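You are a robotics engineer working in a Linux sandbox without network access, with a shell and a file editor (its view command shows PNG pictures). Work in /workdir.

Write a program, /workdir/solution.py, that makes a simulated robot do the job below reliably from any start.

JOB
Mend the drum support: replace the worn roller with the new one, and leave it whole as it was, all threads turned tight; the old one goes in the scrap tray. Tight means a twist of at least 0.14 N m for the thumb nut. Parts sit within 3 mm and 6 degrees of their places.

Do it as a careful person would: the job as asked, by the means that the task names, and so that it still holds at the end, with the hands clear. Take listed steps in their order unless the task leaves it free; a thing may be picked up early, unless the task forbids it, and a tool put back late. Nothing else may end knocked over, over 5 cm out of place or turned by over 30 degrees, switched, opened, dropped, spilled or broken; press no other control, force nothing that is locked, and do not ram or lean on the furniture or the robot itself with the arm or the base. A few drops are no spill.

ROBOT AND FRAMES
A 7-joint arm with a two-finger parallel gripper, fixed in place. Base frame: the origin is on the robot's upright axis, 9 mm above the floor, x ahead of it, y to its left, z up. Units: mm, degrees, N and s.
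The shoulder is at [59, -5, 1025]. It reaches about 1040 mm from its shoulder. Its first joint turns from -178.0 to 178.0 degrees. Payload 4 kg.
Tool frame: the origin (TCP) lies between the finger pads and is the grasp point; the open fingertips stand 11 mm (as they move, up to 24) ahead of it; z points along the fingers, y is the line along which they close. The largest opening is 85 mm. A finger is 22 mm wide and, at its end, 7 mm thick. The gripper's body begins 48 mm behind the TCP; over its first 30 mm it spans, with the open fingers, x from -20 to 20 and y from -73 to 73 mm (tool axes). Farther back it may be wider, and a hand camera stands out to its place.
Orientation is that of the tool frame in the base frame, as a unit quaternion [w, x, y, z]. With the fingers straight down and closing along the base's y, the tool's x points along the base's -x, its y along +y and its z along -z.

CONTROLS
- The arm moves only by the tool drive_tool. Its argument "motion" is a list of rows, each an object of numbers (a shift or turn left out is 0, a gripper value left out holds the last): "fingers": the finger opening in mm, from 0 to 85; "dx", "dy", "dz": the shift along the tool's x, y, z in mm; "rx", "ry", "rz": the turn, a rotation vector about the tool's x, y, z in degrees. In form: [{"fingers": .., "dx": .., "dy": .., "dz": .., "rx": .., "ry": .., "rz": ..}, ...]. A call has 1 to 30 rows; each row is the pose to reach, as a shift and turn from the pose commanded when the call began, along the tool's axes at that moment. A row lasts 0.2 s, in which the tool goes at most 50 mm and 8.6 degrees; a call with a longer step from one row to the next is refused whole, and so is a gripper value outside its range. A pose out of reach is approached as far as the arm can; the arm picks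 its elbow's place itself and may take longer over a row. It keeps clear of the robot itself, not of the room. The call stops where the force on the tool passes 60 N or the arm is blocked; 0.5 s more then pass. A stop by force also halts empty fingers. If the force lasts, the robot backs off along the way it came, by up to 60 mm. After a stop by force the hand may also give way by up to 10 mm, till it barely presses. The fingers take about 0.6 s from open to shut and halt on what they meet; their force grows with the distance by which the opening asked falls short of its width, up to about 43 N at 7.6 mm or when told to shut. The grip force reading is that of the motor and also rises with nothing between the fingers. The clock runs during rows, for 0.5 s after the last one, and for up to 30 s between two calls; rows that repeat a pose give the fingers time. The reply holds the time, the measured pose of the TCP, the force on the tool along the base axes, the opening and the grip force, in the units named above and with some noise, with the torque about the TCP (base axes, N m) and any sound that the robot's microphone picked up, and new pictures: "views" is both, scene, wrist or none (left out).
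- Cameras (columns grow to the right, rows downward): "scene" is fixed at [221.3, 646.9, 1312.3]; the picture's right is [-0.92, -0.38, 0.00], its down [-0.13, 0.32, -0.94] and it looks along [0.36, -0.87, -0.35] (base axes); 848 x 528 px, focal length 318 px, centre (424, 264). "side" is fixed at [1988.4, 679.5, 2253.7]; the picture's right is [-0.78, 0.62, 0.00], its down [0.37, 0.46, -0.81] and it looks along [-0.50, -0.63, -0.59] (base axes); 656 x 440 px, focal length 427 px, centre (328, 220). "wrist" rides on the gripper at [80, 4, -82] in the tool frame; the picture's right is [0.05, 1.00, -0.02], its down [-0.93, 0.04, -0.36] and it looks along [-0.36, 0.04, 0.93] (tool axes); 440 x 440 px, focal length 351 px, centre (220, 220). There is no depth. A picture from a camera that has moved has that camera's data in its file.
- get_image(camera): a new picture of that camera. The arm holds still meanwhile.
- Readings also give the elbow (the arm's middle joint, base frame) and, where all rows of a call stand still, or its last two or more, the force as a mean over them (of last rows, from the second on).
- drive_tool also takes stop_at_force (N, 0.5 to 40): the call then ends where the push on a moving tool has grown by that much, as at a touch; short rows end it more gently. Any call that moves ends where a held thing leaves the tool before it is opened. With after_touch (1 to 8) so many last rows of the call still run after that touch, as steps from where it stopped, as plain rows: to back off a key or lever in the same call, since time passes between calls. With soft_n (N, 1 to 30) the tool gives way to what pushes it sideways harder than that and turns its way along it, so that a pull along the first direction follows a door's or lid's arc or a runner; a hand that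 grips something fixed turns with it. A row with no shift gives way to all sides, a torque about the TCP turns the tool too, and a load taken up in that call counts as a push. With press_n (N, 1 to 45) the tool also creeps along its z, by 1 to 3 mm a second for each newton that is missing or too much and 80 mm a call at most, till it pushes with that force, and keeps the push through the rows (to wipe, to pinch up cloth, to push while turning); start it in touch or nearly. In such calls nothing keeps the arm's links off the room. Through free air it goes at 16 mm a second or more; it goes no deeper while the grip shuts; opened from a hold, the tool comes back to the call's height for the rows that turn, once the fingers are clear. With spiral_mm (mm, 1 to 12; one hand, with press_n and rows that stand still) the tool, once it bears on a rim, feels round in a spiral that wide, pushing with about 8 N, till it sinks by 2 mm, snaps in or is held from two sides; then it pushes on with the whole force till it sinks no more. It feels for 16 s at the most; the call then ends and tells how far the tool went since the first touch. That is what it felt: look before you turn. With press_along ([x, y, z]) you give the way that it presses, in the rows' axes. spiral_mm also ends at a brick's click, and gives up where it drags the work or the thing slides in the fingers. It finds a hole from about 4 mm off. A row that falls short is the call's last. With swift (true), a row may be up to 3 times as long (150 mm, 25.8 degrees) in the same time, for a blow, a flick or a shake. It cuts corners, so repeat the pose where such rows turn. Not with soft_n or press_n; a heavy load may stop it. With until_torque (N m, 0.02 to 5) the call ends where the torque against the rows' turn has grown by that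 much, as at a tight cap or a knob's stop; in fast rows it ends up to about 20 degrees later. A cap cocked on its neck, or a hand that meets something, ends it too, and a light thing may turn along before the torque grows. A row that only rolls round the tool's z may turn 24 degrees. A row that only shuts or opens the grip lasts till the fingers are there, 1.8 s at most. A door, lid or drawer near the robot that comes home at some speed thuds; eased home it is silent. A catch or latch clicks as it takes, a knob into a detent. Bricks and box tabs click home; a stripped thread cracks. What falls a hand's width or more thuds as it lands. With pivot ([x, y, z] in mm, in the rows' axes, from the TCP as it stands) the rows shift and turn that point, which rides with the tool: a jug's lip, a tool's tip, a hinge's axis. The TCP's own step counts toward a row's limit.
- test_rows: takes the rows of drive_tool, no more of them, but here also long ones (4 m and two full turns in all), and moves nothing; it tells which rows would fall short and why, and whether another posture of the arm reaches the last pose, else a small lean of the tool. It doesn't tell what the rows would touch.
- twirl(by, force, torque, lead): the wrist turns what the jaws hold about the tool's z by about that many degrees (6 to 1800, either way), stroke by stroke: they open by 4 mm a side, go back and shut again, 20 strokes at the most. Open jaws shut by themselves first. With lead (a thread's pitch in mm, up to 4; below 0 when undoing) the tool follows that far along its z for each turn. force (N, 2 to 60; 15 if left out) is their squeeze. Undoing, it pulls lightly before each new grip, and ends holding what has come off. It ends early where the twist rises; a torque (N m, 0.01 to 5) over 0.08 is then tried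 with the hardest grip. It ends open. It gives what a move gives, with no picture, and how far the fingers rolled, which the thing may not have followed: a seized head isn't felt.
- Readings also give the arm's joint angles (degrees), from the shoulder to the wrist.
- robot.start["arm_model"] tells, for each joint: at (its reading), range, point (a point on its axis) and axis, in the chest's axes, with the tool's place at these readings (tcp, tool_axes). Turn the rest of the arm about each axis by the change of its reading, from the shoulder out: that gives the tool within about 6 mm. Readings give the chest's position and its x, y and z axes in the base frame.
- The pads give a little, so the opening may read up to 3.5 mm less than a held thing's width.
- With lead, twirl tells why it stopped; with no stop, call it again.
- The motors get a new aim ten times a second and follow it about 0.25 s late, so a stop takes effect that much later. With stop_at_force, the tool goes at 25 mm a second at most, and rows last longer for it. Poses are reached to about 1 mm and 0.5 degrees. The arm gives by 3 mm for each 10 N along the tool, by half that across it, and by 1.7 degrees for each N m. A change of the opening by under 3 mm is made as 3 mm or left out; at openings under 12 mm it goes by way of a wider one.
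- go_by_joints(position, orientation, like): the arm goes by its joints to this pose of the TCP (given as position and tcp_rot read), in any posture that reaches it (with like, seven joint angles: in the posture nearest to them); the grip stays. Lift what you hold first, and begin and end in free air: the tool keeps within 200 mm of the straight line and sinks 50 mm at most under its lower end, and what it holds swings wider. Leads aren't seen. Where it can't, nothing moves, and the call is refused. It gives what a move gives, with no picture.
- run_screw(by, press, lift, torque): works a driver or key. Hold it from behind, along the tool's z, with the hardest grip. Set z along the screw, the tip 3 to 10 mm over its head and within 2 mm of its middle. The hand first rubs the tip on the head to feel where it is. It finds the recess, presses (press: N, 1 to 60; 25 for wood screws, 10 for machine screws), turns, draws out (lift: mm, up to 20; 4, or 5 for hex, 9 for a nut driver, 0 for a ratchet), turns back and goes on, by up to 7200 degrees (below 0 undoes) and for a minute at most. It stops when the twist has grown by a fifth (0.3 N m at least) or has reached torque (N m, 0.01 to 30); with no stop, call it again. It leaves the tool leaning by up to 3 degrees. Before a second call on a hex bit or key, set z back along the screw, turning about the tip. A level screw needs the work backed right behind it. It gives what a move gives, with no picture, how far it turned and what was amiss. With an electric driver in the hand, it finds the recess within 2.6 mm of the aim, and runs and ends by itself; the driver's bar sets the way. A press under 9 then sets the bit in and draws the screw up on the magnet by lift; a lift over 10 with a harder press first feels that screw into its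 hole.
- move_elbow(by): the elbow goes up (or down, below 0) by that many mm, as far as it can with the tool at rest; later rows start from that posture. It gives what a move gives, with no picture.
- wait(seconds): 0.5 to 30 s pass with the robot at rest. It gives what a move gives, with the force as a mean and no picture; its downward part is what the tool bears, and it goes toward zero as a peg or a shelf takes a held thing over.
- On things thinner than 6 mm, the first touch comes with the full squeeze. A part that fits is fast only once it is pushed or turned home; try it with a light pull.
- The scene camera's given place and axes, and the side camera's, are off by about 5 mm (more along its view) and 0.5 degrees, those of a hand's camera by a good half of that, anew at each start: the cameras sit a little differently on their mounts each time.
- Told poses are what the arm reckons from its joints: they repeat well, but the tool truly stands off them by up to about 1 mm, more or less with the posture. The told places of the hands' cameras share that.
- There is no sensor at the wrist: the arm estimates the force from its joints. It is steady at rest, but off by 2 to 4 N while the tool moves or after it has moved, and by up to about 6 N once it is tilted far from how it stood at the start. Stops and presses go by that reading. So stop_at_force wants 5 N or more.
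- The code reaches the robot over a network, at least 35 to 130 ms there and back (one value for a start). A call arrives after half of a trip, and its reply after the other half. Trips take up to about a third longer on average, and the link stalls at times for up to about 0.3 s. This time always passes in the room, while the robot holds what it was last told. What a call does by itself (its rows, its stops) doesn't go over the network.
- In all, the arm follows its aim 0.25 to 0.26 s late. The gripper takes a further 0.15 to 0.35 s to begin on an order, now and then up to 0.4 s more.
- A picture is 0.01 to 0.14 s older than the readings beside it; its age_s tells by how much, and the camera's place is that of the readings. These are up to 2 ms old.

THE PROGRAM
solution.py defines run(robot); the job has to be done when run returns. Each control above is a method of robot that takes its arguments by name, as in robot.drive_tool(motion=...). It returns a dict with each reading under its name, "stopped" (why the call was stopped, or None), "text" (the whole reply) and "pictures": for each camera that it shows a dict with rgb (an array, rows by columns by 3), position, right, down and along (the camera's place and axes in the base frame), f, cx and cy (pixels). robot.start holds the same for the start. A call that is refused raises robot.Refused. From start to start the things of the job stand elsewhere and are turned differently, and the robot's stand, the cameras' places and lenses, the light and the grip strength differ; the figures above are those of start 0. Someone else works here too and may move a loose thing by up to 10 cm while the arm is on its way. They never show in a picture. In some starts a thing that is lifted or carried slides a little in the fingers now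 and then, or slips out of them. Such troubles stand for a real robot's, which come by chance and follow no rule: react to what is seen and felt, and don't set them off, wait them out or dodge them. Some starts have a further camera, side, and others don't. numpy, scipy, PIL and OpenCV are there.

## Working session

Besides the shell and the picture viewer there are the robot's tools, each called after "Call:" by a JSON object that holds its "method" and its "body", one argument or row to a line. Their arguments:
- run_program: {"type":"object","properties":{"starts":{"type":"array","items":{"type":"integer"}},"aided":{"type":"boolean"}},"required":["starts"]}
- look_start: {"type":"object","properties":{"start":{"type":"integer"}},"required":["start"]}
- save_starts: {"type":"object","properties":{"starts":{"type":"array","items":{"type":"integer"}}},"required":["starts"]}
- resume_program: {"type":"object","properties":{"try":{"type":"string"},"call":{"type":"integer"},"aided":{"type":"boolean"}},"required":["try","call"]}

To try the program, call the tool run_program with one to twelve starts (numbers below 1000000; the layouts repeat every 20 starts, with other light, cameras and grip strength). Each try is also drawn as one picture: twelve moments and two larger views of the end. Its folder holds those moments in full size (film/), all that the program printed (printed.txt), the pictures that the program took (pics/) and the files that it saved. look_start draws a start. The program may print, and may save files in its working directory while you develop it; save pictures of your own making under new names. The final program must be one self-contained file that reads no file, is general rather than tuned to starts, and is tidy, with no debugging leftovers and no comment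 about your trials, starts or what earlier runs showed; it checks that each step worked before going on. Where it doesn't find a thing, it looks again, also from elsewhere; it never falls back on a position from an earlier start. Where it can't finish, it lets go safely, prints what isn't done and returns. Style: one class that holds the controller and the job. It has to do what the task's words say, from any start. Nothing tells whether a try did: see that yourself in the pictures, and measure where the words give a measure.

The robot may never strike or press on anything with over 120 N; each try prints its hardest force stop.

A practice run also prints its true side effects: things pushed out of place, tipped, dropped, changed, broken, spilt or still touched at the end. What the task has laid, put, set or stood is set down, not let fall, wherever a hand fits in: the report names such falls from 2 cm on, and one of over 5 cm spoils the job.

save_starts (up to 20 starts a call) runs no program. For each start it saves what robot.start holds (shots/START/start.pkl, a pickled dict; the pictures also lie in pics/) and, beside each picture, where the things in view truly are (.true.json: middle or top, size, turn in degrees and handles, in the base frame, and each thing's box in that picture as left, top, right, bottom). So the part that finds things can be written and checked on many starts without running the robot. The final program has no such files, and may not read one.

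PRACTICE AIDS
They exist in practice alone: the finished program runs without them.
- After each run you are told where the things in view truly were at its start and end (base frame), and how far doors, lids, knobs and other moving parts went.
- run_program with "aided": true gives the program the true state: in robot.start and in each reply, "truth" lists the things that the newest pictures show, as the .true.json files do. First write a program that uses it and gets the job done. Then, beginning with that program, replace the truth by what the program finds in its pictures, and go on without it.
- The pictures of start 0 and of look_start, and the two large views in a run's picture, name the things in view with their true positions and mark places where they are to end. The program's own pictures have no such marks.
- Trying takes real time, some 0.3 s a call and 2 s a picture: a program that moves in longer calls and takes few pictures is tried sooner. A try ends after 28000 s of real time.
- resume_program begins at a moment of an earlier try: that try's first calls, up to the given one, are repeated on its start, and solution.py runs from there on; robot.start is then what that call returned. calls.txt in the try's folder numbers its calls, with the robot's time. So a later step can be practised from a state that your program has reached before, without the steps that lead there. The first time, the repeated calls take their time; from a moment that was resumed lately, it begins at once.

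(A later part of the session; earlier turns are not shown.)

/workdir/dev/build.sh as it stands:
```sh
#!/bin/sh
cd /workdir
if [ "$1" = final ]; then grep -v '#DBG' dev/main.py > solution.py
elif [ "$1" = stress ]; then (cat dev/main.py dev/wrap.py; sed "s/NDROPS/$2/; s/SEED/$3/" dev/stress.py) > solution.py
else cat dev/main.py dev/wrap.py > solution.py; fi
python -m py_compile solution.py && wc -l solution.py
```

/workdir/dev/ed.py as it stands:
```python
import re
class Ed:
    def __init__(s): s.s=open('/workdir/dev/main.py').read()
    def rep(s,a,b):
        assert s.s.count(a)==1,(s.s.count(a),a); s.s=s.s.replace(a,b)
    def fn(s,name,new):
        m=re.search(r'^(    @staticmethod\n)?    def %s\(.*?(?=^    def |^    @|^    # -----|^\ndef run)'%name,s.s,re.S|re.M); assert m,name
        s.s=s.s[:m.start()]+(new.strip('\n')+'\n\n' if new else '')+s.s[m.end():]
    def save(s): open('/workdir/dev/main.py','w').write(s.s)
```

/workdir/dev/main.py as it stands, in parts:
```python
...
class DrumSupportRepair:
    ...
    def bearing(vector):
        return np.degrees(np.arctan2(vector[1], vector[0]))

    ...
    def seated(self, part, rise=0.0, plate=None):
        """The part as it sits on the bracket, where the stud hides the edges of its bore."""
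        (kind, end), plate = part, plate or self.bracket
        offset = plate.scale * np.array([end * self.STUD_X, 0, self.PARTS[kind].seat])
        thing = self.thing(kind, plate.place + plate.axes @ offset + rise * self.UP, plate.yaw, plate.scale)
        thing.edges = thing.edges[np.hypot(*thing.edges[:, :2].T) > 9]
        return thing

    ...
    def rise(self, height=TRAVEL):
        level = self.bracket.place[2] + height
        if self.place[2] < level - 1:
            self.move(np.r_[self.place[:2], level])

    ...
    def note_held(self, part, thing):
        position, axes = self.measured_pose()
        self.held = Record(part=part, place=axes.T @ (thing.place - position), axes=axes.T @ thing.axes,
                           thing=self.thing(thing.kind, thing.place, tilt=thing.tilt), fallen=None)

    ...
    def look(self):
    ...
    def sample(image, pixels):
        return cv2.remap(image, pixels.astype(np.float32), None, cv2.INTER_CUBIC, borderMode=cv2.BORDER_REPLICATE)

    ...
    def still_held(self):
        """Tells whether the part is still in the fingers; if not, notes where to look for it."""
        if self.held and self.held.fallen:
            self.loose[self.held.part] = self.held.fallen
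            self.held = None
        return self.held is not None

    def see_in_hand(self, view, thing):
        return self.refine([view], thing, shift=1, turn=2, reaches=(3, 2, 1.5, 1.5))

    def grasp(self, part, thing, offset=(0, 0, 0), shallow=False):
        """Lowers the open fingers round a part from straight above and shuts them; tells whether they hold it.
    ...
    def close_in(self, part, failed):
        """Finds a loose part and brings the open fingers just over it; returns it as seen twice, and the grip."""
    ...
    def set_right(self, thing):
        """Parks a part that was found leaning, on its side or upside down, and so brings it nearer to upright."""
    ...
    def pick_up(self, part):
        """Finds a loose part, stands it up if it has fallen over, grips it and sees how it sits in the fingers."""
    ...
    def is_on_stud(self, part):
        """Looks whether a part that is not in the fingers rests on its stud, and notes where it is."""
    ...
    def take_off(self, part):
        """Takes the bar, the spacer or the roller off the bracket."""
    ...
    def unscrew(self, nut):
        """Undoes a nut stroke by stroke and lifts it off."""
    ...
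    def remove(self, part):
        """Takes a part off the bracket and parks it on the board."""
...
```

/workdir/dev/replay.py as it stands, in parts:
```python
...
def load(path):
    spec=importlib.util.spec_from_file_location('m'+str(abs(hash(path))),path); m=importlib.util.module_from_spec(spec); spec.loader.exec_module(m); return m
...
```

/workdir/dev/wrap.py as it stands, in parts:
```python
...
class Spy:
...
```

```bash
cd /workdir && python - <<'E'
import glob,json,numpy as np,os,cv2
fs=sorted(glob.glob('runs/033_start4313/pics/*wrist.json'))
print(' '.join('%s:%d,%d,%d'%(os.path.basename(f)[:3],*json.load(open(f))['position']) for f in fs[24:]))
z=[json.load(open(f))['position'][2] for f in fs]
k=max(i for i in range(len(z)) if z[i]<930)
ims=[]
for f in fs[k:k+6]:
    im=cv2.imread(f[:-4]+'png'); cv2.putText(im,os.path.basename(f)[:3],(4,18),0,.6,(255,0,255),2); ims.append(im)
cv2.imwrite('/tmp/m.png',np.vstack([np.hstack(ims[:3]),np.hstack(ims[3:])]))
E
sed -n '180,222p' runs/033_start4313/calls.txt | awk '{printf "%s:%s ",$1,$2}'
```

```text
172:476,152,915 181:477,152,916 190:476,151,917 203:471,224,960 205:460,220,1115 207:654,44,1110 210:380,306,1116 213:409,127,960 217:407,78,893 221:536,132,1116 224:557,197,960 226:582,167,960 228:560,196,960 230:582,166,960 233:570,183,960 235:561,197,960 237:583,167,960 239:561,195,960 241:582,165,960 243:562,194,960 246:586,226,933 251:661,-59,1108 254:700,11,960 257:303,396,1116 260:258,355,961 262:561,-94,1115 264:451,76,960 269:543,114,893 273:308,173,1115 276:503,117,960 279:431,39,1116 282:485,37,961 285:520,93,961 288:455,81,960 291:408,119,960
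180:323.3 181:324.1 182:325.4 183:327.1 184:327.9 185:330.7 186:333.1 187:333.9 188:335.8 189:336.5 190:338.9 191:339.7 192:341.7 193:342.4 194:344.8 195:345.6 196:347.4 197:348.2 198:350.1 199:350.9 200:352.8 201:353.6 202:355.6 203:356.4 204:358.6 205:359.4 206:361.7 207:362.5 208:363.2 209:364.0 210:366.8 211:367.7 212:368.5 213:373.4 214:377.3 215:378.1 216:383.1 217:384.6 218:388.4 219:389.1 220:389.9 221:395.5 222:397.0 
```

View /tmp/m.png

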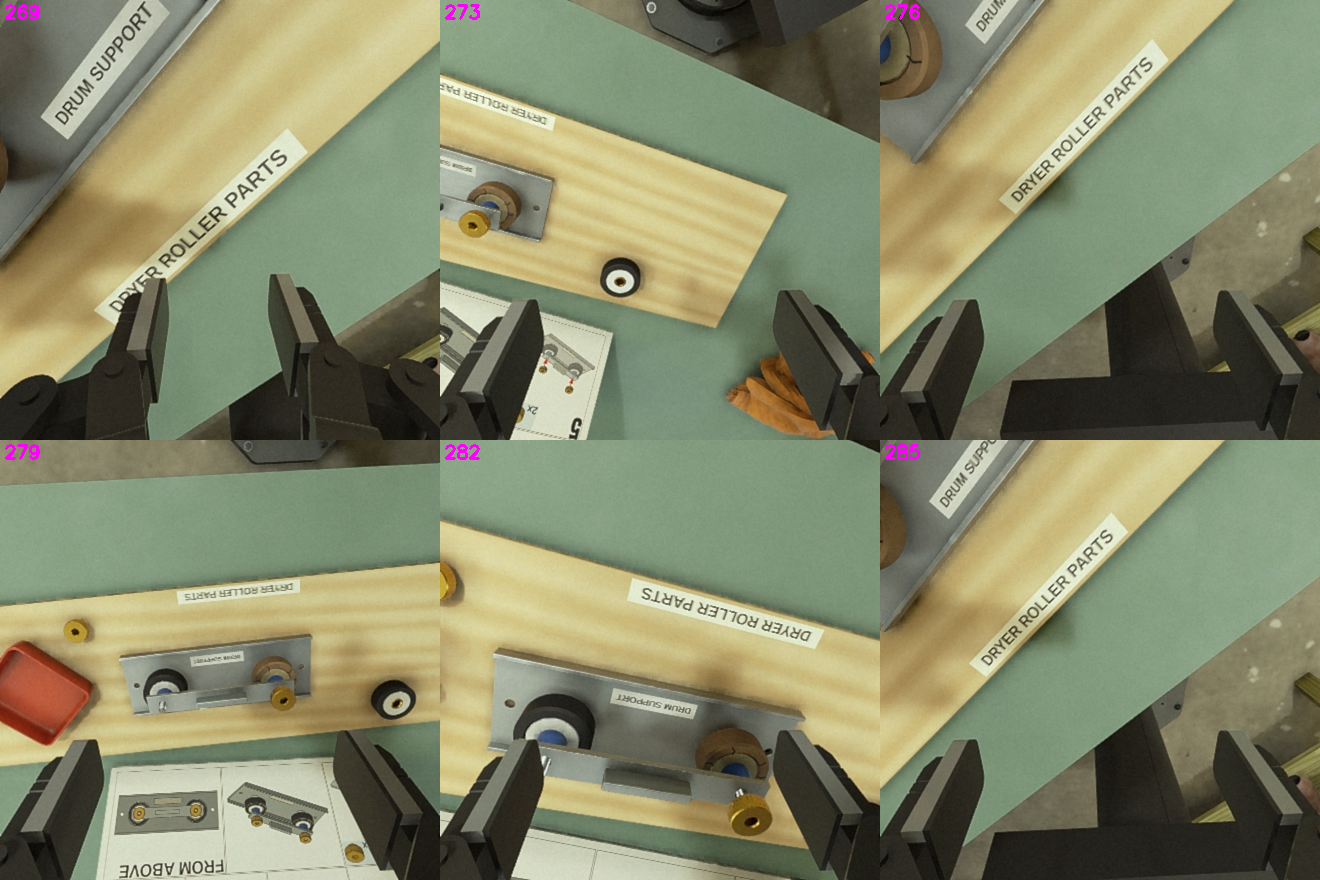

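```bash
cd /workdir && cat > /tmp/e.py <<'E'
import sys; sys.path.insert(0,'/workdir/dev')
from ed import Ed
e=Ed()
e.fn('pick_up','''    def pick_up(self, part):
        """Finds a loose part, stands it up if it has fallen over, grips it and sees how it sits in the fingers."""
        failed = []
        for _ in range(12):
            if self.fell_on_stud(part):
                self.take_off(part)
            else:
                thing, grip = self.close_in(part, failed)
                if not self.grasp(part, thing, grip.offset, shallow=len(failed) > 1):
                    failed.append(self.heading)
                    continue
                self.note_held(part, self.see_in_hand(self.look(), thing)[0])
                self.log('  in hand', self.held.place, self.bearing(self.held.axes[:, 0]))  #DBG
                del self.loose[part]
                failed.clear()
                self.rise()
                if self.still_held() and (thing.tilt or any(thing.lean)):
                    self.set_right(thing)
            if self.still_held():
                return
        raise RuntimeError(f'the {part[0]} could not be picked up')
''')
e.rep('''    def draw_off(self, part):
''','''    def fell_on_stud(self, part):
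        return np.linalg.norm((self.loose[part].place - self.seated(part).place)[:2]) < 60 and self.is_on_stud(part)

    def draw_off(self, part):
''')
e.rep('''        """Takes the bar, the spacer or the roller off the bracket."""
        kind = part[0]
''','''        """Takes a part off the bracket; a nut has to be undone for that."""
        kind = part[0]
        if kind == 'nut':
            self.unscrew(part)
            return
''')
e.rep('''        if part[0] == 'nut':
            self.unscrew(part)
        else:
            self.take_off(part)
        for _ in range(4):''','''        self.take_off(part)
        for _ in range(4):''')
e.save()
E
python /tmp/e.py; sh dev/build.sh; cat dev/stress.py; python dev/drops.py 0 2>/dev/null | tail -5; head -20 dev/drops.py
```

```text
1473 solution.py

# ---- drop injection (development only)
import random
DROPS = int(os.environ.get('DROPS', NDROPS))
_call = Spy.__getattr__
def _get(s, name):
    call = _call(s, name)
    if name != 'drive_tool': return call
    def drive(**kw):
        j = s.__dict__.get('job')
        if 'rng' not in s.__dict__:
            s.rng = random.Random(str(s.start['position']) + 'SEED'); s.marks = sorted(s.rng.uniform(0, 3300) for _ in range(DROPS)); s.way = 0
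        m = kw['motion']; d = float(np.linalg.norm([m[-1][k] for k in ('dx', 'dy', 'dz')]))
        if j is not None and j.held and not j.held.fallen and not j.held.thing.tilt and j.held.part[0] != 'bar' and d > 15 and 'stop_at_force' not in kw:
            s.way += d
            if s.marks and s.way > s.marks[0]:
                s.marks.pop(0); k = s.rng.randrange(len(m))
                rows = [dict(r) for r in m[:k + 2]]; rows[k]['fingers'] = min(j.reply['gripper_width'] + 10, 85)
                call(motion=rows)
                r = dict(call(motion=[{'fingers': 0}], views='wrist')); r['stopped'] = 'the held thing left the tool'
                print(len(s.calls) - 1, 'DROP', j.held.part, 'row', k, len(m), [round(m[-1][k]) for k in ('dx', 'dy', 'dz')], r['position'], file=s.f)
                return r
        return call(**kw)
    return drive
Spy.__getattr__ = _get
_init = DrumSupportRepair.__init__
def _i(self, robot): _init(self, robot); robot.job = self
DrumSupportRepair.__init__ = _i
import sys,pickle,numpy as np,glob,re
NAMES={'nut':'thumb nut','bar':'keeper bar'}
for run in sorted(glob.glob('/workdir/runs/%s*'%sys.argv[1])):
    l=pickle.load(open(run+'/log.pkl','rb')); L=open(run+'/log.txt').read().split('\n'); print('==',run[-11:],open(run+'/printed.txt').read()[:50].strip())
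    B=[t for c in l for t in (c[2].get('truth') or []) if t['name']=='roller bracket'][0]; z0=B['foot_top_z'][0]; a=np.radians(B['yaw'])
    for n,line in enumerate(L):
        if ' DROP' in line or ('!!' in line and 'left the tool' in line):
            i=int(line.split()[0]); rest=L[n:]; lost=next((x for x in rest if 'LOST' in x or 'DROP' in x),"('?'"); kind=re.search(r"\('([a-z ?]+)'",lost).group(1)
            out=[]
            for x in rest[1:]:
                w=x.split()
                if 'DROP' in x or 'STEP' in x: break
                if len(w)>2 and w[2] in('pick','on'):
                    r=l[int(w[0])][2]; T=[t for t in r['truth'] if t['name']==NAMES.get(kind,kind)]
                    t=min(T,key=lambda t:np.hypot(*np.subtract(t['centre'],r['position'])[:2]),default=None)
                    if t:
                        d=np.subtract(t['centre'],B['centre']); rel=(d[0]*np.cos(a)+d[1]*np.sin(a),-d[0]*np.sin(a)+d[1]*np.cos(a))
                        tr='true t%d z%d (%d,%d)'%(t['tilt'],t['foot_top_z'][0]-z0,*rel)
                    else: tr='none'
                    out.append('%s:%s %s s%s %s'%(w[0],w[2],x.split(') ')[1].split()[0] if w[2]=='pick' else '',w[-1],tr))
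```

Call:
{"method": "run_program", "body": {
  "starts": [4313],
  "aided": true
}}

```text
start 4313: the simulator could not run this start; take another
```

```bash
cd /workdir && cat > dev/stress2.py <<'E'

# ---- drop over the stud (development only)
import random
_call = Spy.__getattr__
def _get(s, name):
    call = _call(s, name)
    if name != 'drive_tool': return call
    def drive(**kw):
        j = s.__dict__.get('job')
        if 'todo' not in s.__dict__:
            s.todo = random.Random(str(s.start['position'])).sample([('nut', -1), ('nut', 1), ('bar', 0), ('spacer', 1), ('worn roller', 1)], 3)
        m = kw['motion']; d = float(np.linalg.norm([m[-1][k] for k in ('dx', 'dy')]))
        if j is not None and j.held and not j.held.fallen and j.held.part in s.todo and j.held.part not in j.mounted and d > 15:
            s.todo.remove(j.held.part)
            if np.linalg.norm((j.place - j.seated(j.held.part).place)[:2]) < 10:
                call(motion=[{'fingers': min(j.reply['gripper_width'] + 10, 85)}])
                r = dict(call(motion=[{'fingers': 0}], views='wrist')); r['stopped'] = 'the held thing left the tool'
                print(len(s.calls) - 1, 'DROP', j.held.part, r['position'], file=s.f)
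                return r
        return call(**kw)
    return drive
Spy.__getattr__ = _get
_init = DrumSupportRepair.__init__
def _i(self, robot): _init(self, robot); robot.job = self
DrumSupportRepair.__init__ = _i
E
cat dev/main.py dev/wrap.py dev/stress2.py > solution.py; python -m py_compile solution.py; df -h /workdir | tail -1; du -sh runs; ls runs | tail -2
```

```text
/dev/vda        252G   11G   71G  13% /
7.4G	runs
033_start4919
034_start4313
```

Call:
{"method": "run_program", "body": {
  "starts": [93,81,82,83,84,85],
  "aided": true
}}

```text
start 93: the program ran to its end; ended at 1000 s after 640 calls; force stops 0; side effects: none; picture: runs/035_start93/film.png
truly, at the start (base frame, mm): roller bracket middle [568.0, 170.0, 782.0], turned -46.0 degrees; new roller middle [451.0, 378.0, 756.0], turned -1.0 degrees; spacer middle [522.0, 217.0, 791.0], turned -46.0 degrees; new roller middle [614.0, 123.0, 773.0], turned -46.0 degrees; spacer middle [614.0, 123.0, 791.0], turned -46.0 degrees; keeper bar middle [568.0, 170.0, 807.0], turned -46.0 degrees; thumb nut middle [522.0, 217.0, 812.0], turned -136.0 degrees; thumb nut middle [614.0, 123.0, 811.0], turned -46.0 degrees; worn roller middle [522.0, 217.0, 773.0], turned -46.0 degrees; scrap top [719.0, 3.0, 750.0], turned 87.0 degrees
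truly, at the end (base frame, mm): roller bracket middle [568.0, 169.0, 782.0], turned -46.0 degrees; new roller middle [522.0, 217.0, 773.0], turned 162.0 degrees; new roller middle [613.0, 122.0, 773.0], turned -46.0 degrees; keeper bar middle [568.0, 167.0, 807.0], turned -46.0 degrees; thumb nut middle [522.0, 216.0, 811.0], turned 76.0 degrees; thumb nut middle [613.0, 121.0, 811.0], turned 88.0 degrees; worn roller middle [718.0, 3.0, 760.0], turned -93.0 degrees; scrap top [719.0, 4.0, 750.0], turned 87.0 degrees; scrap tray middle [719.0, 4.0, 760.0], turned 87.0 degrees; dryer roller parts board middle [543.0, 194.0, 742.0], turned -46.0 degrees; drum support leaflet middle [724.0, 366.0, 870.0], turned -51.0 degrees
The nut slipped out of the fingers.
The bar slipped out of the fingers.
The spacer slipped out of the fingers.
The nut slipped out of the fingers.
The nut slipped out of the fingers.
The roller is replaced, both nuts are tight and the worn roller is in the tray.

start 81: the program ran to its end; ended at 1047 s after 636 calls; force stops 0; side effects: none; picture: runs/035_start81/film.png
truly, at the start (base frame, mm): roller bracket middle [404.0, -317.0, 771.0], turned -88.0 degrees; new roller middle [450.0, -24.0, 745.0], turned -166.0 degrees; new roller middle [407.0, -384.0, 762.0], turned -88.0 degrees; spacer middle [407.0, -384.0, 781.0], turned -88.0 degrees; keeper bar middle [404.0, -317.0, 797.0], turned -88.0 degrees; thumb nut middle [401.0, -249.0, 804.0], turned 24.0 degrees; thumb nut middle [407.0, -384.0, 801.0], turned -88.0 degrees; worn roller middle [401.0, -249.0, 762.0], turned -88.0 degrees; scrap top [460.0, -540.0, 738.0], turned -47.0 degrees
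truly, at the end (base frame, mm): roller bracket middle [403.0, -318.0, 771.0], turned -88.0 degrees; new roller middle [400.0, -251.0, 762.0], turned -75.0 degrees; new roller middle [405.0, -385.0, 762.0], turned -88.0 degrees; keeper bar middle [404.0, -317.0, 797.0], turned -88.0 degrees; thumb nut middle [401.0, -251.0, 801.0], turned -143.0 degrees; thumb nut middle [405.0, -385.0, 801.0], turned 15.0 degrees; worn roller middle [460.0, -541.0, 749.0], turned -135.0 degrees; scrap top [461.0, -541.0, 738.0], turned -47.0 degrees; scrap tray middle [461.0, -541.0, 748.0], turned -47.0 degrees; dryer roller parts board middle [447.0, -294.0, 730.0], turned -89.0 degrees; drum support leaflet middle [716.0, -296.0, 859.0], turned -97.0 degrees
The nut slipped out of the fingers.
The nut slipped out of the fingers.
The bar slipped out of the fingers.
The roller is replaced, both nuts are tight and the worn roller is in the tray.

start 82: the program ran to its end; ended at 1096 s after 706 calls; force stops 0; side effects: none; picture: runs/035_start82/film.png
truly, at the start (base frame, mm): roller bracket middle [617.0, 173.0, 789.0], turned -36.0 degrees; new roller middle [404.0, 448.0, 763.0], turned 60.0 degrees; spacer middle [563.0, 212.0, 798.0], turned -36.0 degrees; new roller middle [671.0, 135.0, 780.0], turned -36.0 degrees; keeper bar middle [617.0, 173.0, 814.0], turned -36.0 degrees; thumb nut middle [563.0, 212.0, 820.0], turned 69.0 degrees; thumb nut middle [671.0, 135.0, 820.0], turned 158.0 degrees; worn roller middle [563.0, 212.0, 780.0], turned -36.0 degrees; scrap top [808.0, 73.0, 757.0], turned -105.0 degrees; dryer roller parts board middle [623.0, 218.0, 748.0], turned -46.0 degrees; drum support leaflet middle [779.0, 408.0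, 877.0], turned -46.0 degrees
truly, at the end (base frame, mm): roller bracket middle [617.0, 173.0, 789.0], turned -35.0 degrees; new roller middle [563.0, 211.0, 780.0], turned 156.0 degrees; spacer middle [563.0, 211.0, 798.0], turned -55.0 degrees; new roller middle [671.0, 135.0, 780.0], turned -35.0 degrees; keeper bar middle [619.0, 173.0, 814.0], turned -35.0 degrees; thumb nut middle [564.0, 211.0, 818.0], turned -133.0 degrees; thumb nut middle [671.0, 135.0, 818.0], turned -97.0 degrees; worn roller middle [805.0, 73.0, 767.0], turned 165.0 degrees; scrap top [808.0, 73.0, 757.0], turned -105.0 degrees; scrap tray middle [808.0, 73.0, 766.0], turned -105.0 degrees; dryer roller parts board middle [623.0, 218.0, 748.0], turned -46.0 degrees; drum support leaflet middle [779.0, 408.0, 877.0], turned -46.0 degrees
The nut slipped out of the fingers.
The nut slipped out of the fingers.
The bar slipped out of the fingers.
The spacer slipped out of the fingers.
The worn roller slipped out of the fingers.
The new roller has shifted in the fingers or would not go on; it is gripped anew.
The bar slipped out of the fingers.
The bar slipped out of the fingers.
The roller is replaced, both nuts are tight and the worn roller is in the tray.

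start 83: the program ran to its end; ended at 933 s after 603 calls; force stops 0; side effects: none; picture: runs/035_start83/film.png
truly, at the start (base frame, mm): roller bracket middle [546.0, 249.0, 782.0], turned -68.0 degrees; new roller middle [379.0, 376.0, 757.0], turned -12.0 degrees; spacer middle [522.0, 309.0, 791.0], turned -68.0 degrees; new roller middle [570.0, 188.0, 774.0], turned -68.0 degrees; spacer middle [570.0, 188.0, 791.0], turned -68.0 degrees; keeper bar middle [546.0, 249.0, 807.0], turned -68.0 degrees; thumb nut middle [522.0, 309.0, 812.0], turned 65.0 degrees; thumb nut middle [570.0, 188.0, 812.0], turned -110.0 degrees; worn roller middle [522.0, 309.0, 774.0], turned -68.0 degrees; scrap top [752.0, 76.0, 751.0], turned -34.0 degrees; dryer roller parts board middle [577.0, 243.0, 743.0], turned -51.0 degrees
truly, at the end (base frame, mm): roller bracket middle [545.0, 248.0, 782.0], turned -68.0 degrees; new roller middle [519.0, 308.0, 774.0], turned 49.0 degrees; spacer middle [520.0, 308.0, 791.0], turned -73.0 degrees; new roller middle [569.0, 188.0, 774.0], turned -68.0 degrees; spacer middle [569.0, 188.0, 791.0], turned -68.0 degrees; keeper bar middle [546.0, 248.0, 807.0], turned -68.0 degrees; thumb nut middle [520.0, 308.0, 811.0], turned 122.0 degrees; thumb nut middle [570.0, 188.0, 811.0], turned 7.0 degrees; worn roller middle [753.0, 78.0, 761.0], turned -34.0 degrees; scrap top [752.0, 77.0, 751.0], turned -34.0 degrees; scrap tray middle [752.0, 77.0, 760.0], turned -34.0 degrees; dryer roller parts board middle [577.0, 244.0, 743.0], turned -51.0 degrees; drum support leaflet middle [775.0, 444.0, 871.0], turned -61.0 degrees
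The nut slipped out of the fingers.
The nut slipped out of the fingers.
The bar slipped out of the fingers.
The new roller has shifted in the fingers or would not go on; it is gripped anew.
The roller is replaced, both nuts are tight and the worn roller is in the tray.

start 84: the program ran to its end; ended at 1117 s after 759 calls; force stops 0; side effects: none; picture: runs/035_start84/film.png
truly, at the start (base frame, mm): roller bracket middle [527.0, 234.0, 785.0], turned -46.0 degrees; new roller middle [356.0, 345.0, 758.0], turned -96.0 degrees; spacer middle [478.0, 284.0, 795.0], turned -46.0 degrees; new roller middle [575.0, 185.0, 776.0], turned -46.0 degrees; spacer middle [575.0, 185.0, 795.0], turned -46.0 degrees; keeper bar middle [527.0, 234.0, 812.0], turned -46.0 degrees; thumb nut middle [478.0, 284.0, 817.0], turned 61.0 degrees; thumb nut middle [575.0, 185.0, 817.0], turned -46.0 degrees; worn roller middle [478.0, 284.0, 776.0], turned -46.0 degrees; scrap top [774.0, 86.0, 751.0], turned 159.0 degrees; dryer roller parts board middle [585.0, 232.0, 743.0], turned -40.0 degrees
truly, at the end (base frame, mm): roller bracket middle [528.0, 234.0, 785.0], turned -46.0 degrees; new roller middle [479.0, 283.0, 776.0], turned -7.0 degrees; spacer middle [479.0, 283.0, 795.0], turned -31.0 degrees; new roller middle [576.0, 184.0, 776.0], turned -46.0 degrees; spacer middle [576.0, 184.0, 795.0], turned -46.0 degrees; keeper bar middle [528.0, 235.0, 812.0], turned -46.0 degrees; thumb nut middle [479.0, 283.0, 817.0], turned -53.0 degrees; thumb nut middle [576.0, 184.0, 817.0], turned 79.0 degrees; worn roller middle [774.0, 86.0, 762.0], turned -111.0 degrees; scrap top [774.0, 86.0, 751.0], turned 159.0 degrees; scrap tray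 middle [774.0, 86.0, 761.0], turned 159.0 degrees; dryer roller parts board middle [585.0, 232.0, 743.0], turned -40.0 degrees; drum support leaflet middle [736.0, 437.0, 872.0], turned -44.0 degrees
The nut slipped out of the fingers.
The nut slipped out of the fingers.
The spacer slipped out of the fingers.
The new roller has shifted in the fingers or would not go on; it is gripped anew.
The new roller has shifted in the fingers or would not go on; it is gripped anew.
The roller is replaced, both nuts are tight and the worn roller is in the tray.

start 85: the program ran to its end; ended at 1172 s after 750 calls; force stops 0; side effects: none; picture: runs/035_start85/film.png
truly, at the start (base frame, mm): roller bracket middle [479.0, -133.0, 781.0], turned -85.0 degrees; new roller middle [545.0, 42.0, 754.0], turned -168.0 degrees; spacer middle [474.0, -64.0, 791.0], turned -85.0 degrees; new roller middle [485.0, -201.0, 772.0], turned -85.0 degrees; spacer middle [485.0, -201.0, 791.0], turned -85.0 degrees; keeper bar middle [479.0, -133.0, 807.0], turned -85.0 degrees; thumb nut middle [474.0, -64.0, 812.0], turned -85.0 degrees; thumb nut middle [485.0, -201.0, 812.0], turned -85.0 degrees; worn roller middle [474.0, -64.0, 772.0], turned -85.0 degrees; scrap top [517.0, -341.0, 747.0], turned -2.0 degrees; drum support leaflet middle [761.0, -158.0, 868.0], turned -84.0 degrees; dryer roller parts board middle [488.0, -200.0, 739.0], turned -87.0 degrees
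truly, at the end (base frame, mm): roller bracket middle [479.0, -133.0, 781.0], turned -86.0 degrees; new roller middle [473.0, -64.0, 772.0], turned 167.0 degrees; spacer middle [473.0, -64.0, 791.0], turned -111.0 degrees; new roller middle [484.0, -201.0, 772.0], turned -86.0 degrees; spacer middle [484.0, -201.0, 791.0], turned -86.0 degrees; keeper bar middle [480.0, -134.0, 807.0], turned -86.0 degrees; thumb nut middle [474.0, -64.0, 812.0], turned -33.0 degrees; thumb nut middle [485.0, -201.0, 812.0], turned 170.0 degrees; worn roller middle [517.0, -341.0, 758.0], turned -94.0 degrees; scrap top [518.0, -341.0, 747.0], turned -2.0 degrees; scrap tray middle [518.0, -341.0, 756.0], turned -2.0 degrees; dryer roller parts board middle [489.0, -200.0, 739.0], turned -87.0 degrees; drum support leaflet middle [761.0, -158.0, 868.0], turned -84.0 degrees
The nut slipped out of the fingers.
The nut slipped out of the fingers.
The bar slipped out of the fingers.
The bar slipped out of the fingers.
The worn roller slipped out of the fingers.
The spacer slipped out of the fingers.
The nut has shifted in the fingers or would not go on; it is gripped anew.
The roller is replaced, both nuts are tight and the worn roller is in the tray.
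```

```bash
cd /workdir && cp dev/final_v21.py solution.py; for d in runs/035*; do echo "== $d"; awk '/LOST/{print $1,$3,$4,$5,$6; n=2} n>0&&(/on stud/||/ pick /){print "      ",$0; n--; if(/ pick /)n=0} /STEP/{n=0}' $d/log.txt | cut -c1-125 | sed 's/ t[0-9]* */ /' | tr '\n' '|' | sed 's/| \{3,\}/ -> /g' | tr '|' '\n'; done
```

```text
== runs/035_start81
132 LOST ('nut', -1) 0.00 -> 139 on stud ('nut', -1) [-0.02  0.27  9.38] 1.00
237 LOST ('nut', 1) 0.00 -> 243 on stud ('nut', 1) [-0.05  0.15  8.81] 1.00
281 LOST ('bar', 0) 0.00 -> 286 on stud ('bar', 0) [-0.55  0.4  -0.54] 0.91
== runs/035_start82
82 LOST ('nut', -1) 20.50 -> 87 on stud ('nut', -1) [ 0.06 -0.05 10.19] 0.29 -> 89 on stud ('nut', -1) [ 0.02 -0.2  -0.06] 0.21
121 LOST ('nut', -1) 0.00 -> 128 pick ('nut', -1) 180 [783.72 187.47 752.23] 0.00 0.00 [0. 0.] 0.92
262 LOST ('bar', 0) 0.00 -> 267 on stud ('bar', 0) [-0.66 -0.25 -0.31] 0.89
294 LOST ('spacer', 1) 0.00 -> 299 on stud ('spacer', 1) [-0.19  0.08  0.06] 1.00
325 LOST ('worn roller', 1) -> 338 on stud ('worn roller', 1) [ 0.09 -0.11  0.08] 0.93
448 LOST ('bar', 0) 0.00 -> 455 pick ('bar', 0) 0 [681.4  240.7  752.23] 0.00 145.83 [0. 0.] 0.95
462 LOST ('bar', 0) 0.00 -> 469 pick ('bar', 0) 0 [678.32 241.49 752.23] 0.00 145.28 [0. 0.] 0.92
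== runs/035_start83
79 LOST ('nut', -1) 0.00 -> 86 on stud ('nut', -1) [ 0.31 -0.14  5.26] 0.96
182 LOST ('nut', 1) 0.00 -> 188 on stud ('nut', 1) [-0.55  0.51  7.11] 0.94
228 LOST ('bar', 0) 0.00 -> 233 on stud ('bar', 0) [ 0.15 -0.22 -0.14] 0.88
== runs/035_start84
106 LOST ('nut', -1) 0.00 -> 112 on stud ('nut', -1) [-0.38  0.18  7.09] 1.00
213 LOST ('nut', 1) 0.00 -> 219 on stud ('nut', 1) [-0.17  0.05  6.91] 0.94
276 LOST ('spacer', 1) 0.00 -> 281 on stud ('spacer', 1) [-0.16 -0.32  0.22] 0.97
== runs/035_start85
203 LOST ('nut', 1) 0.00 -> 209 on stud ('nut', 1) [0.13 0.05 7.39] 0.98
229 LOST ('nut', 1) 21.60 -> 237 pick ('nut', 1) 0 [468.17  89.42 746.5 ] 3.44 0.00 [-30.77  17.06] 0.91
287 LOST ('bar', 0) 0.00 -> 294 on stud ('bar', 0) [-0.97  0.03 -0.45] 0.94
305 LOST ('bar', 0) 0.00 -> 315 pick ('bar', 0) 0 [ 503.97 -478.57  743.06] 0.00 15.46 [0. 0.] 0.97
355 LOST ('worn roller', 1) -> 365 on stud ('worn roller', 1) [-0.41 -0.06  0.19] 0.84
424 LOST ('spacer', 1) 0.00 -> 432 on stud ('spacer', 1) [ 0.28 -0.26  0.36] 0.41 -> 434 on stud ('spacer', 1) [ 0.31 -0.23  0.4 ] 0.41
== runs/035_start93
107 LOST ('nut', -1) 0.00 -> 114 on stud ('nut', -1) [-0.65  0.11  7.49] 1.00
222 LOST ('bar', 0) 0.00 -> 227 on stud ('bar', 0) [-1.13 -0.57  0.56] 0.91
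256 LOST ('spacer', 1) 0.00 -> 261 on stud ('spacer', 1) [-0.22  0.3   0.21] 0.97
491 LOST ('nut', -1) 0.00 -> 501 pick ('nut', -1) 180 [772.15  88.73 745.99] 0.00 0.00 [0. 0.] 0.84
508 LOST ('nut', -1) 0.00 -> 520 pick ('nut', -1) 180 [426.65 257.72 745.99] 0.00 0.00 [0. 0.] 0.79
```

```bash
cd /workdir && cp dev/main.py dev/main_v22.py && sh dev/build.sh final && cp solution.py dev/final_v22.py && grep -n -i -e 'self.log' -e 'DBG' -e 'truth' -e 'open(' solution.py; awk 'length>120' solution.py
```

```text
1406 solution.py
```

Call:
{"method": "run_program", "body": {
  "starts": [5000,5101,5202,5303,5404,5505,5606,5707,5808,5909]
}}

```text
start 5000: the program ran to its end; ended at 859 s after 522 calls; force stops 0; side effects: none; picture: runs/036_start5000/film.png
truly, at the start (base frame, mm): roller bracket middle [528.0, 172.0, 772.0], turned -56.0 degrees; new roller middle [678.0, 144.0, 745.0], turned -113.0 degrees; spacer middle [489.0, 230.0, 782.0], turned -56.0 degrees; new roller middle [567.0, 115.0, 763.0], turned -56.0 degrees; spacer middle [567.0, 115.0, 782.0], turned -56.0 degrees; keeper bar middle [528.0, 172.0, 799.0], turned -56.0 degrees; thumb nut middle [489.0, 230.0, 803.0], turned -56.0 degrees; thumb nut middle [567.0, 115.0, 804.0], turned -168.0 degrees; worn roller middle [489.0, 230.0, 763.0], turned -56.0 degrees; scrap top [731.0, -9.0, 738.0], turned -47.0 degrees; dryer roller parts board middle [565.0, 190.0, 730.0], turned -52.0 degrees; drum support leaflet middle [762.0, 377.0, 858.0], turned -49.0 degrees
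truly, at the end (base frame, mm): roller bracket middle [527.0, 172.0, 772.0], turned -55.0 degrees; new roller middle [487.0, 229.0, 763.0], turned -137.0 degrees; spacer middle [487.0, 228.0, 782.0], turned -165.0 degrees; new roller middle [566.0, 114.0, 763.0], turned -55.0 degrees; spacer middle [566.0, 114.0, 782.0], turned -56.0 degrees; keeper bar middle [528.0, 172.0, 799.0], turned -55.0 degrees; thumb nut middle [487.0, 229.0, 803.0], turned -141.0 degrees; thumb nut middle [566.0, 114.0, 803.0], turned -34.0 degrees; worn roller middle [730.0, -10.0, 749.0], turned -47.0 degrees; scrap top [732.0, -8.0, 738.0], turned -47.0 degrees; scrap tray middle [732.0, -8.0, 748.0], turned -47.0 degrees; dryer roller parts board middle [565.0, 190.0, 730.0], turned -52.0 degrees; drum support leaflet middle [762.0, 377.0, 858.0], turned -49.0 degrees
The roller is replaced, both nuts are tight and the worn roller is in the tray.

start 5101: the program ran to its end; ended at 870 s after 552 calls; force stops 0; side effects: none; picture: runs/036_start5101/film.png
truly, at the start (base frame, mm): roller bracket middle [404.0, -317.0, 771.0], turned -88.0 degrees; new roller middle [450.0, -24.0, 745.0], turned -166.0 degrees; new roller middle [407.0, -384.0, 762.0], turned -88.0 degrees; keeper bar middle [404.0, -317.0, 797.0], turned -88.0 degrees; thumb nut middle [401.0, -249.0, 804.0], turned 24.0 degrees; thumb nut middle [407.0, -384.0, 801.0], turned -88.0 degrees; worn roller middle [401.0, -249.0, 762.0], turned -88.0 degrees; scrap top [460.0, -540.0, 738.0], turned -47.0 degrees; dryer roller parts board middle [447.0, -294.0, 730.0], turned -89.0 degrees; drum support leaflet middle [716.0, -296.0, 859.0], turned -97.0 degrees; scrap tray middle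 [460.0, -540.0, 748.0], turned -47.0 degrees
truly, at the end (base frame, mm): roller bracket middle [404.0, -316.0, 771.0], turned -87.0 degrees; new roller middle [400.0, -249.0, 762.0], turned -74.0 degrees; new roller middle [406.0, -383.0, 762.0], turned -88.0 degrees; keeper bar middle [405.0, -317.0, 797.0], turned -87.0 degrees; thumb nut middle [401.0, -249.0, 801.0], turned -81.0 degrees; thumb nut middle [407.0, -383.0, 801.0], turned 13.0 degrees; worn roller middle [463.0, -540.0, 749.0], turned -135.0 degrees; scrap top [460.0, -540.0, 738.0], turned -47.0 degrees; scrap tray middle [460.0, -540.0, 748.0], turned -47.0 degrees; dryer roller parts board middle [447.0, -294.0, 730.0], turned -89.0 degrees; drum support leaflet middle [716.0, -296.0, 859.0], turned -97.0 degrees
The roller is replaced, both nuts are tight and the worn roller is in the tray.

start 5202: the program ran to its end; ended at 785 s after 480 calls; force stops 0; side effects: none; picture: runs/036_start5202/film.png
truly, at the start (base frame, mm): roller bracket middle [617.0, 173.0, 789.0], turned -36.0 degrees; new roller middle [404.0, 448.0, 763.0], turned 60.0 degrees; spacer middle [563.0, 212.0, 798.0], turned -36.0 degrees; new roller middle [671.0, 135.0, 780.0], turned -36.0 degrees; spacer middle [671.0, 135.0, 798.0], turned -36.0 degrees; keeper bar middle [617.0, 173.0, 814.0], turned -36.0 degrees; thumb nut middle [563.0, 212.0, 820.0], turned 69.0 degrees; thumb nut middle [671.0, 135.0, 820.0], turned 158.0 degrees; worn roller middle [563.0, 212.0, 780.0], turned -36.0 degrees; scrap top [808.0, 73.0, 757.0], turned -105.0 degrees
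truly, at the end (base frame, mm): roller bracket middle [618.0, 173.0, 789.0], turned -36.0 degrees; new roller middle [565.0, 213.0, 780.0], turned 169.0 degrees; new roller middle [671.0, 135.0, 780.0], turned -36.0 degrees; keeper bar middle [616.0, 173.0, 814.0], turned -36.0 degrees; thumb nut middle [564.0, 213.0, 818.0], turned -73.0 degrees; thumb nut middle [671.0, 134.0, 818.0], turned 142.0 degrees; worn roller middle [807.0, 72.0, 767.0], turned -106.0 degrees; scrap top [808.0, 73.0, 757.0], turned -105.0 degrees; scrap tray middle [808.0, 73.0, 766.0], turned -105.0 degrees; dryer roller parts board middle [623.0, 219.0, 748.0], turned -46.0 degrees; drum support leaflet middle [779.0, 408.0, 877.0], turned -46.0 degrees
The roller is replaced, both nuts are tight and the worn roller is in the tray.

start 5303: the program ran to its end; ended at 800 s after 506 calls; force stops 0; side effects: none; picture: runs/036_start5303/film.png
truly, at the start (base frame, mm): roller bracket middle [546.0, 249.0, 782.0], turned -68.0 degrees; new roller middle [379.0, 376.0, 757.0], turned -12.0 degrees; spacer middle [522.0, 309.0, 791.0], turned -68.0 degrees; new roller middle [570.0, 188.0, 774.0], turned -68.0 degrees; keeper bar middle [546.0, 249.0, 807.0], turned -68.0 degrees; thumb nut middle [522.0, 309.0, 812.0], turned 65.0 degrees; thumb nut middle [570.0, 188.0, 812.0], turned -110.0 degrees; worn roller middle [522.0, 309.0, 774.0], turned -68.0 degrees; scrap top [752.0, 76.0, 751.0], turned -34.0 degrees; scrap tray middle [752.0, 76.0, 760.0], turned -34.0 degrees; dryer roller parts board middle [577.0, 243.0, 743.0], turned -51.0 degrees
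truly, at the end (base frame, mm): roller bracket middle [546.0, 248.0, 782.0], turned -68.0 degrees; new roller middle [522.0, 308.0, 774.0], turned 55.0 degrees; spacer middle [522.0, 308.0, 791.0], turned -90.0 degrees; new roller middle [570.0, 188.0, 774.0], turned -68.0 degrees; spacer middle [571.0, 188.0, 791.0], turned -68.0 degrees; keeper bar middle [547.0, 250.0, 807.0], turned -68.0 degrees; thumb nut middle [522.0, 309.0, 811.0], turned 65.0 degrees; thumb nut middle [571.0, 188.0, 811.0], turned -66.0 degrees; worn roller middle [751.0, 75.0, 761.0], turned -34.0 degrees; scrap top [754.0, 76.0, 751.0], turned -34.0 degrees; scrap tray middle [754.0, 76.0, 760.0], turned -34.0 degrees; dryer roller parts board middle [577.0, 243.0, 743.0], turned -51.0 degrees; drum support leaflet middle [775.0, 444.0, 871.0], turned -61.0 degrees
The roller is replaced, both nuts are tight and the worn roller is in the tray.

start 5404: the program ran to its end; ended at 868 s after 515 calls; force stops 0; side effects: none; picture: runs/036_start5404/film.png
truly, at the start (base frame, mm): roller bracket middle [527.0, 234.0, 785.0], turned -46.0 degrees; new roller middle [356.0, 345.0, 758.0], turned -96.0 degrees; spacer middle [478.0, 284.0, 795.0], turned -46.0 degrees; new roller middle [575.0, 184.0, 776.0], turned -46.0 degrees; keeper bar middle [527.0, 234.0, 812.0], turned -46.0 degrees; thumb nut middle [478.0, 284.0, 817.0], turned 61.0 degrees; thumb nut middle [575.0, 184.0, 817.0], turned -46.0 degrees; worn roller middle [478.0, 284.0, 776.0], turned -46.0 degrees; scrap top [774.0, 85.0, 751.0], turned 159.0 degrees; dryer roller parts board middle [585.0, 232.0, 743.0], turned -40.0 degrees
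truly, at the end (base frame, mm): roller bracket middle [528.0, 234.0, 785.0], turned -45.0 degrees; new roller middle [479.0, 283.0, 776.0], turned -7.0 degrees; spacer middle [479.0, 283.0, 795.0], turned -65.0 degrees; new roller middle [577.0, 185.0, 776.0], turned -46.0 degrees; spacer middle [577.0, 185.0, 795.0], turned -45.0 degrees; keeper bar middle [528.0, 236.0, 812.0], turned -45.0 degrees; thumb nut middle [480.0, 284.0, 817.0], turned -146.0 degrees; thumb nut middle [577.0, 185.0, 817.0], turned 110.0 degrees; worn roller middle [774.0, 85.0, 762.0], turned -111.0 degrees; scrap top [775.0, 85.0, 751.0], turned 159.0 degrees; scrap tray middle [775.0, 85.0, 761.0], turned 159.0 degrees; dryer roller parts board middle [585.0, 231.0, 743.0], turned -40.0 degrees; drum support leaflet middle [736.0, 437.0, 872.0], turned -44.0 degrees
The roller is replaced, both nuts are tight and the worn roller is in the tray.

start 5505: the program ran to its end; ended at 893 s after 568 calls; force stops 0; side effects: none; picture: runs/036_start5505/film.png
truly, at the start (base frame, mm): roller bracket middle [479.0, -133.0, 781.0], turned -85.0 degrees; new roller middle [545.0, 42.0, 754.0], turned -168.0 degrees; spacer middle [474.0, -64.0, 791.0], turned -85.0 degrees; new roller middle [485.0, -201.0, 772.0], turned -85.0 degrees; spacer middle [485.0, -201.0, 791.0], turned -85.0 degrees; keeper bar middle [479.0, -133.0, 807.0], turned -85.0 degrees; thumb nut middle [474.0, -64.0, 812.0], turned -85.0 degrees; thumb nut middle [485.0, -201.0, 812.0], turned -85.0 degrees; worn roller middle [474.0, -64.0, 772.0], turned -85.0 degrees; scrap top [517.0, -341.0, 747.0], turned -2.0 degrees; scrap tray middle [517.0, -341.0, 756.0], turned -2.0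 degrees; dryer roller parts board middle [488.0, -200.0, 739.0], turned -87.0 degrees
truly, at the end (base frame, mm): roller bracket middle [479.0, -133.0, 781.0], turned -85.0 degrees; new roller middle [473.0, -65.0, 772.0], turned 152.0 degrees; new roller middle [485.0, -201.0, 772.0], turned -85.0 degrees; keeper bar middle [480.0, -134.0, 807.0], turned -85.0 degrees; thumb nut middle [473.0, -64.0, 812.0], turned -162.0 degrees; thumb nut middle [485.0, -201.0, 812.0], turned 169.0 degrees; worn roller middle [516.0, -341.0, 758.0], turned -93.0 degrees; scrap top [518.0, -341.0, 747.0], turned -2.0 degrees; scrap tray middle [518.0, -341.0, 756.0], turned -2.0 degrees; dryer roller parts board middle [488.0, -200.0, 739.0], turned -87.0 degrees; drum support leaflet middle [761.0, -158.0, 868.0], turned -84.0 degrees
The roller is replaced, both nuts are tight and the worn roller is in the tray.

start 5606: the program ran to its end; ended at 779 s after 483 calls; force stops 0; side effects: none; picture: runs/036_start5606/film.png
truly, at the start (base frame, mm): roller bracket middle [472.0, 406.0, 774.0], turned -51.0 degrees; new roller middle [320.0, 533.0, 749.0], turned 142.0 degrees; spacer middle [430.0, 458.0, 783.0], turned -51.0 degrees; new roller middle [513.0, 355.0, 766.0], turned -51.0 degrees; spacer middle [513.0, 355.0, 783.0], turned -51.0 degrees; keeper bar middle [472.0, 406.0, 800.0], turned -51.0 degrees; thumb nut middle [430.0, 458.0, 806.0], turned 145.0 degrees; thumb nut middle [513.0, 355.0, 806.0], turned 149.0 degrees; worn roller middle [430.0, 458.0, 766.0], turned -51.0 degrees; scrap top [676.0, 175.0, 742.0], turned -164.0 degrees; dryer roller parts board middle [502.0, 346.0, 734.0], turned -46.0 degrees
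truly, at the end (base frame, mm): roller bracket middle [472.0, 407.0, 774.0], turned -51.0 degrees; new roller middle [430.0, 458.0, 766.0], turned -149.0 degrees; spacer middle [430.0, 458.0, 783.0], turned -57.0 degrees; new roller middle [513.0, 356.0, 766.0], turned -51.0 degrees; spacer middle [513.0, 355.0, 783.0], turned -51.0 degrees; keeper bar middle [471.0, 407.0, 800.0], turned -51.0 degrees; thumb nut middle [430.0, 458.0, 804.0], turned -122.0 degrees; thumb nut middle [514.0, 355.0, 804.0], turned -133.0 degrees; worn roller middle [676.0, 175.0, 752.0], turned -74.0 degrees; scrap top [677.0, 176.0, 742.0], turned -164.0 degrees; scrap tray middle [677.0, 176.0, 752.0], turned -164.0 degrees; dryer roller parts board middle [502.0, 347.0, 734.0], turned -46.0 degrees; drum support leaflet middle [695.0, 512.0, 862.0], turned -45.0 degrees
The roller is replaced, both nuts are tight and the worn roller is in the tray.

start 5707: the program ran to its end; ended at 773 s after 488 calls; force stops 0; side effects: none; picture: runs/036_start5707/film.png
truly, at the start (base frame, mm): roller bracket middle [546.0, 117.0, 787.0], turned -42.0 degrees; new roller middle [486.0, 366.0, 760.0], turned 31.0 degrees; spacer middle [494.0, 163.0, 797.0], turned -42.0 degrees; new roller middle [598.0, 70.0, 778.0], turned -42.0 degrees; keeper bar middle [546.0, 117.0, 814.0], turned -42.0 degrees; thumb nut middle [494.0, 163.0, 820.0], turned 15.0 degrees; thumb nut middle [598.0, 70.0, 819.0], turned 55.0 degrees; worn roller middle [494.0, 163.0, 778.0], turned -42.0 degrees; scrap top [783.0, -19.0, 754.0], turned 117.0 degrees; small orange t-shirt middle [352.0, 694.0, 772.0], its own corners (two of the hem, then the upper outer ends) [[336.0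, 665.0, 750.0], [360.0, 677.0, 742.0], [453.0, 668.0, 742.0], [266.0, 751.0, 743.0]], the middle of its top edge [374.0, 735.0, 743.0], 21% lying open
truly, at the end (base frame, mm): roller bracket middle [546.0, 115.0, 787.0], turned -42.0 degrees; new roller middle [494.0, 163.0, 778.0], turned -91.0 degrees; spacer middle [495.0, 162.0, 797.0], turned -25.0 degrees; new roller middle [598.0, 68.0, 778.0], turned -43.0 degrees; spacer middle [598.0, 68.0, 797.0], turned -43.0 degrees; keeper bar middle [546.0, 117.0, 814.0], turned -42.0 degrees; thumb nut middle [495.0, 162.0, 819.0], turned -25.0 degrees; thumb nut middle [598.0, 68.0, 819.0], turned -97.0 degrees; worn roller middle [782.0, -17.0, 765.0], turned -63.0 degrees; scrap top [783.0, -19.0, 754.0], turned 117.0 degrees; scrap tray middle [783.0, -19.0, 764.0], turned 117.0 degrees; dryer roller parts board middle [600.0, 150.0, 745.0], turned -44.0 degrees; drum support leaflet middle [814.0, 345.0, 874.0], turned -54.0 degrees
The roller is replaced, both nuts are tight and the worn roller is in the tray.

start 5808: the program ran to its end; ended at 799 s after 504 calls; force stops 0; side effects: none; picture: runs/036_start5808/film.png
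truly, at the start (base frame, mm): roller bracket middle [516.0, 260.0, 789.0], turned -42.0 degrees; new roller middle [379.0, 473.0, 763.0], turned 18.0 degrees; spacer middle [466.0, 304.0, 798.0], turned -42.0 degrees; new roller middle [566.0, 215.0, 780.0], turned -42.0 degrees; keeper bar middle [516.0, 260.0, 814.0], turned -42.0 degrees; thumb nut middle [466.0, 304.0, 819.0], turned -42.0 degrees; thumb nut middle [566.0, 215.0, 819.0], turned -42.0 degrees; worn roller middle [466.0, 304.0, 780.0], turned -42.0 degrees; scrap top [729.0, 165.0, 756.0], turned 102.0 degrees
truly, at the end (base frame, mm): roller bracket middle [517.0, 260.0, 789.0], turned -41.0 degrees; new roller middle [467.0, 303.0, 780.0], turned 82.0 degrees; new roller middle [567.0, 216.0, 780.0], turned -41.0 degrees; spacer middle [567.0, 216.0, 798.0], turned -41.0 degrees; keeper bar middle [516.0, 260.0, 814.0], turned -42.0 degrees; thumb nut middle [466.0, 303.0, 819.0], turned -18.0 degrees; thumb nut middle [567.0, 216.0, 819.0], turned -40.0 degrees; worn roller middle [731.0, 165.0, 767.0], turned -78.0 degrees; scrap top [729.0, 166.0, 756.0], turned 102.0 degrees; scrap tray middle [729.0, 166.0, 766.0], turned 102.0 degrees; dryer roller parts board middle [592.0, 233.0, 748.0], turned -44.0 degrees; drum support leaflet middle [782.0, 431.0, 877.0], turned -52.0 degrees
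The roller is replaced, both nuts are tight and the worn roller is in the tray.

start 5909: the program ran to its end; ended at 947 s after 599 calls; force stops 0; side effects: none; picture: runs/036_start5909/film.png
truly, at the start (base frame, mm): roller bracket middle [583.0, 252.0, 770.0], turned -63.0 degrees; new roller middle [406.0, 493.0, 744.0], turned -169.0 degrees; spacer middle [553.0, 311.0, 779.0], turned -63.0 degrees; new roller middle [612.0, 193.0, 761.0], turned -63.0 degrees; spacer middle [612.0, 193.0, 779.0], turned -63.0 degrees; keeper bar middle [583.0, 252.0, 795.0], turned -63.0 degrees; thumb nut middle [553.0, 311.0, 800.0], turned 173.0 degrees; thumb nut middle [612.0, 193.0, 800.0], turned 74.0 degrees; worn roller middle [553.0, 311.0, 761.0], turned -63.0 degrees; scrap top [715.0, 110.0, 738.0], turned 136.0 degrees; dryer roller parts board middle [538.0, 273.0, 730.0], turned -50.0 degrees
truly, at the end (base frame, mm): roller bracket middle [583.0, 252.0, 770.0], turned -64.0 degrees; new roller middle [554.0, 311.0, 761.0], turned -142.0 degrees; new roller middle [612.0, 193.0, 761.0], turned -64.0 degrees; spacer middle [612.0, 193.0, 779.0], turned -63.0 degrees; keeper bar middle [582.0, 252.0, 795.0], turned -64.0 degrees; thumb nut middle [554.0, 311.0, 799.0], turned 24.0 degrees; thumb nut middle [612.0, 193.0, 799.0], turned 180.0 degrees; worn roller middle [714.0, 110.0, 748.0], turned 135.0 degrees; scrap top [714.0, 110.0, 738.0], turned 136.0 degrees; scrap tray middle [714.0, 110.0, 749.0], turned 136.0 degrees; dryer roller parts board middle [538.0, 273.0, 730.0], turned -50.0 degrees; drum support leaflet middle [763.0, 425.0, 858.0], turned -48.0 degrees
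The new roller slipped out of the fingers.
The spacer slipped out of the fingers.
The spacer has shifted in the fingers or would not go on; it is gripped anew.
The spacer slipped out of the fingers.
The bar has shifted in the fingers or would not go on; it is gripped anew.
The roller is replaced, both nuts are tight and the worn roller is in the tray.
```

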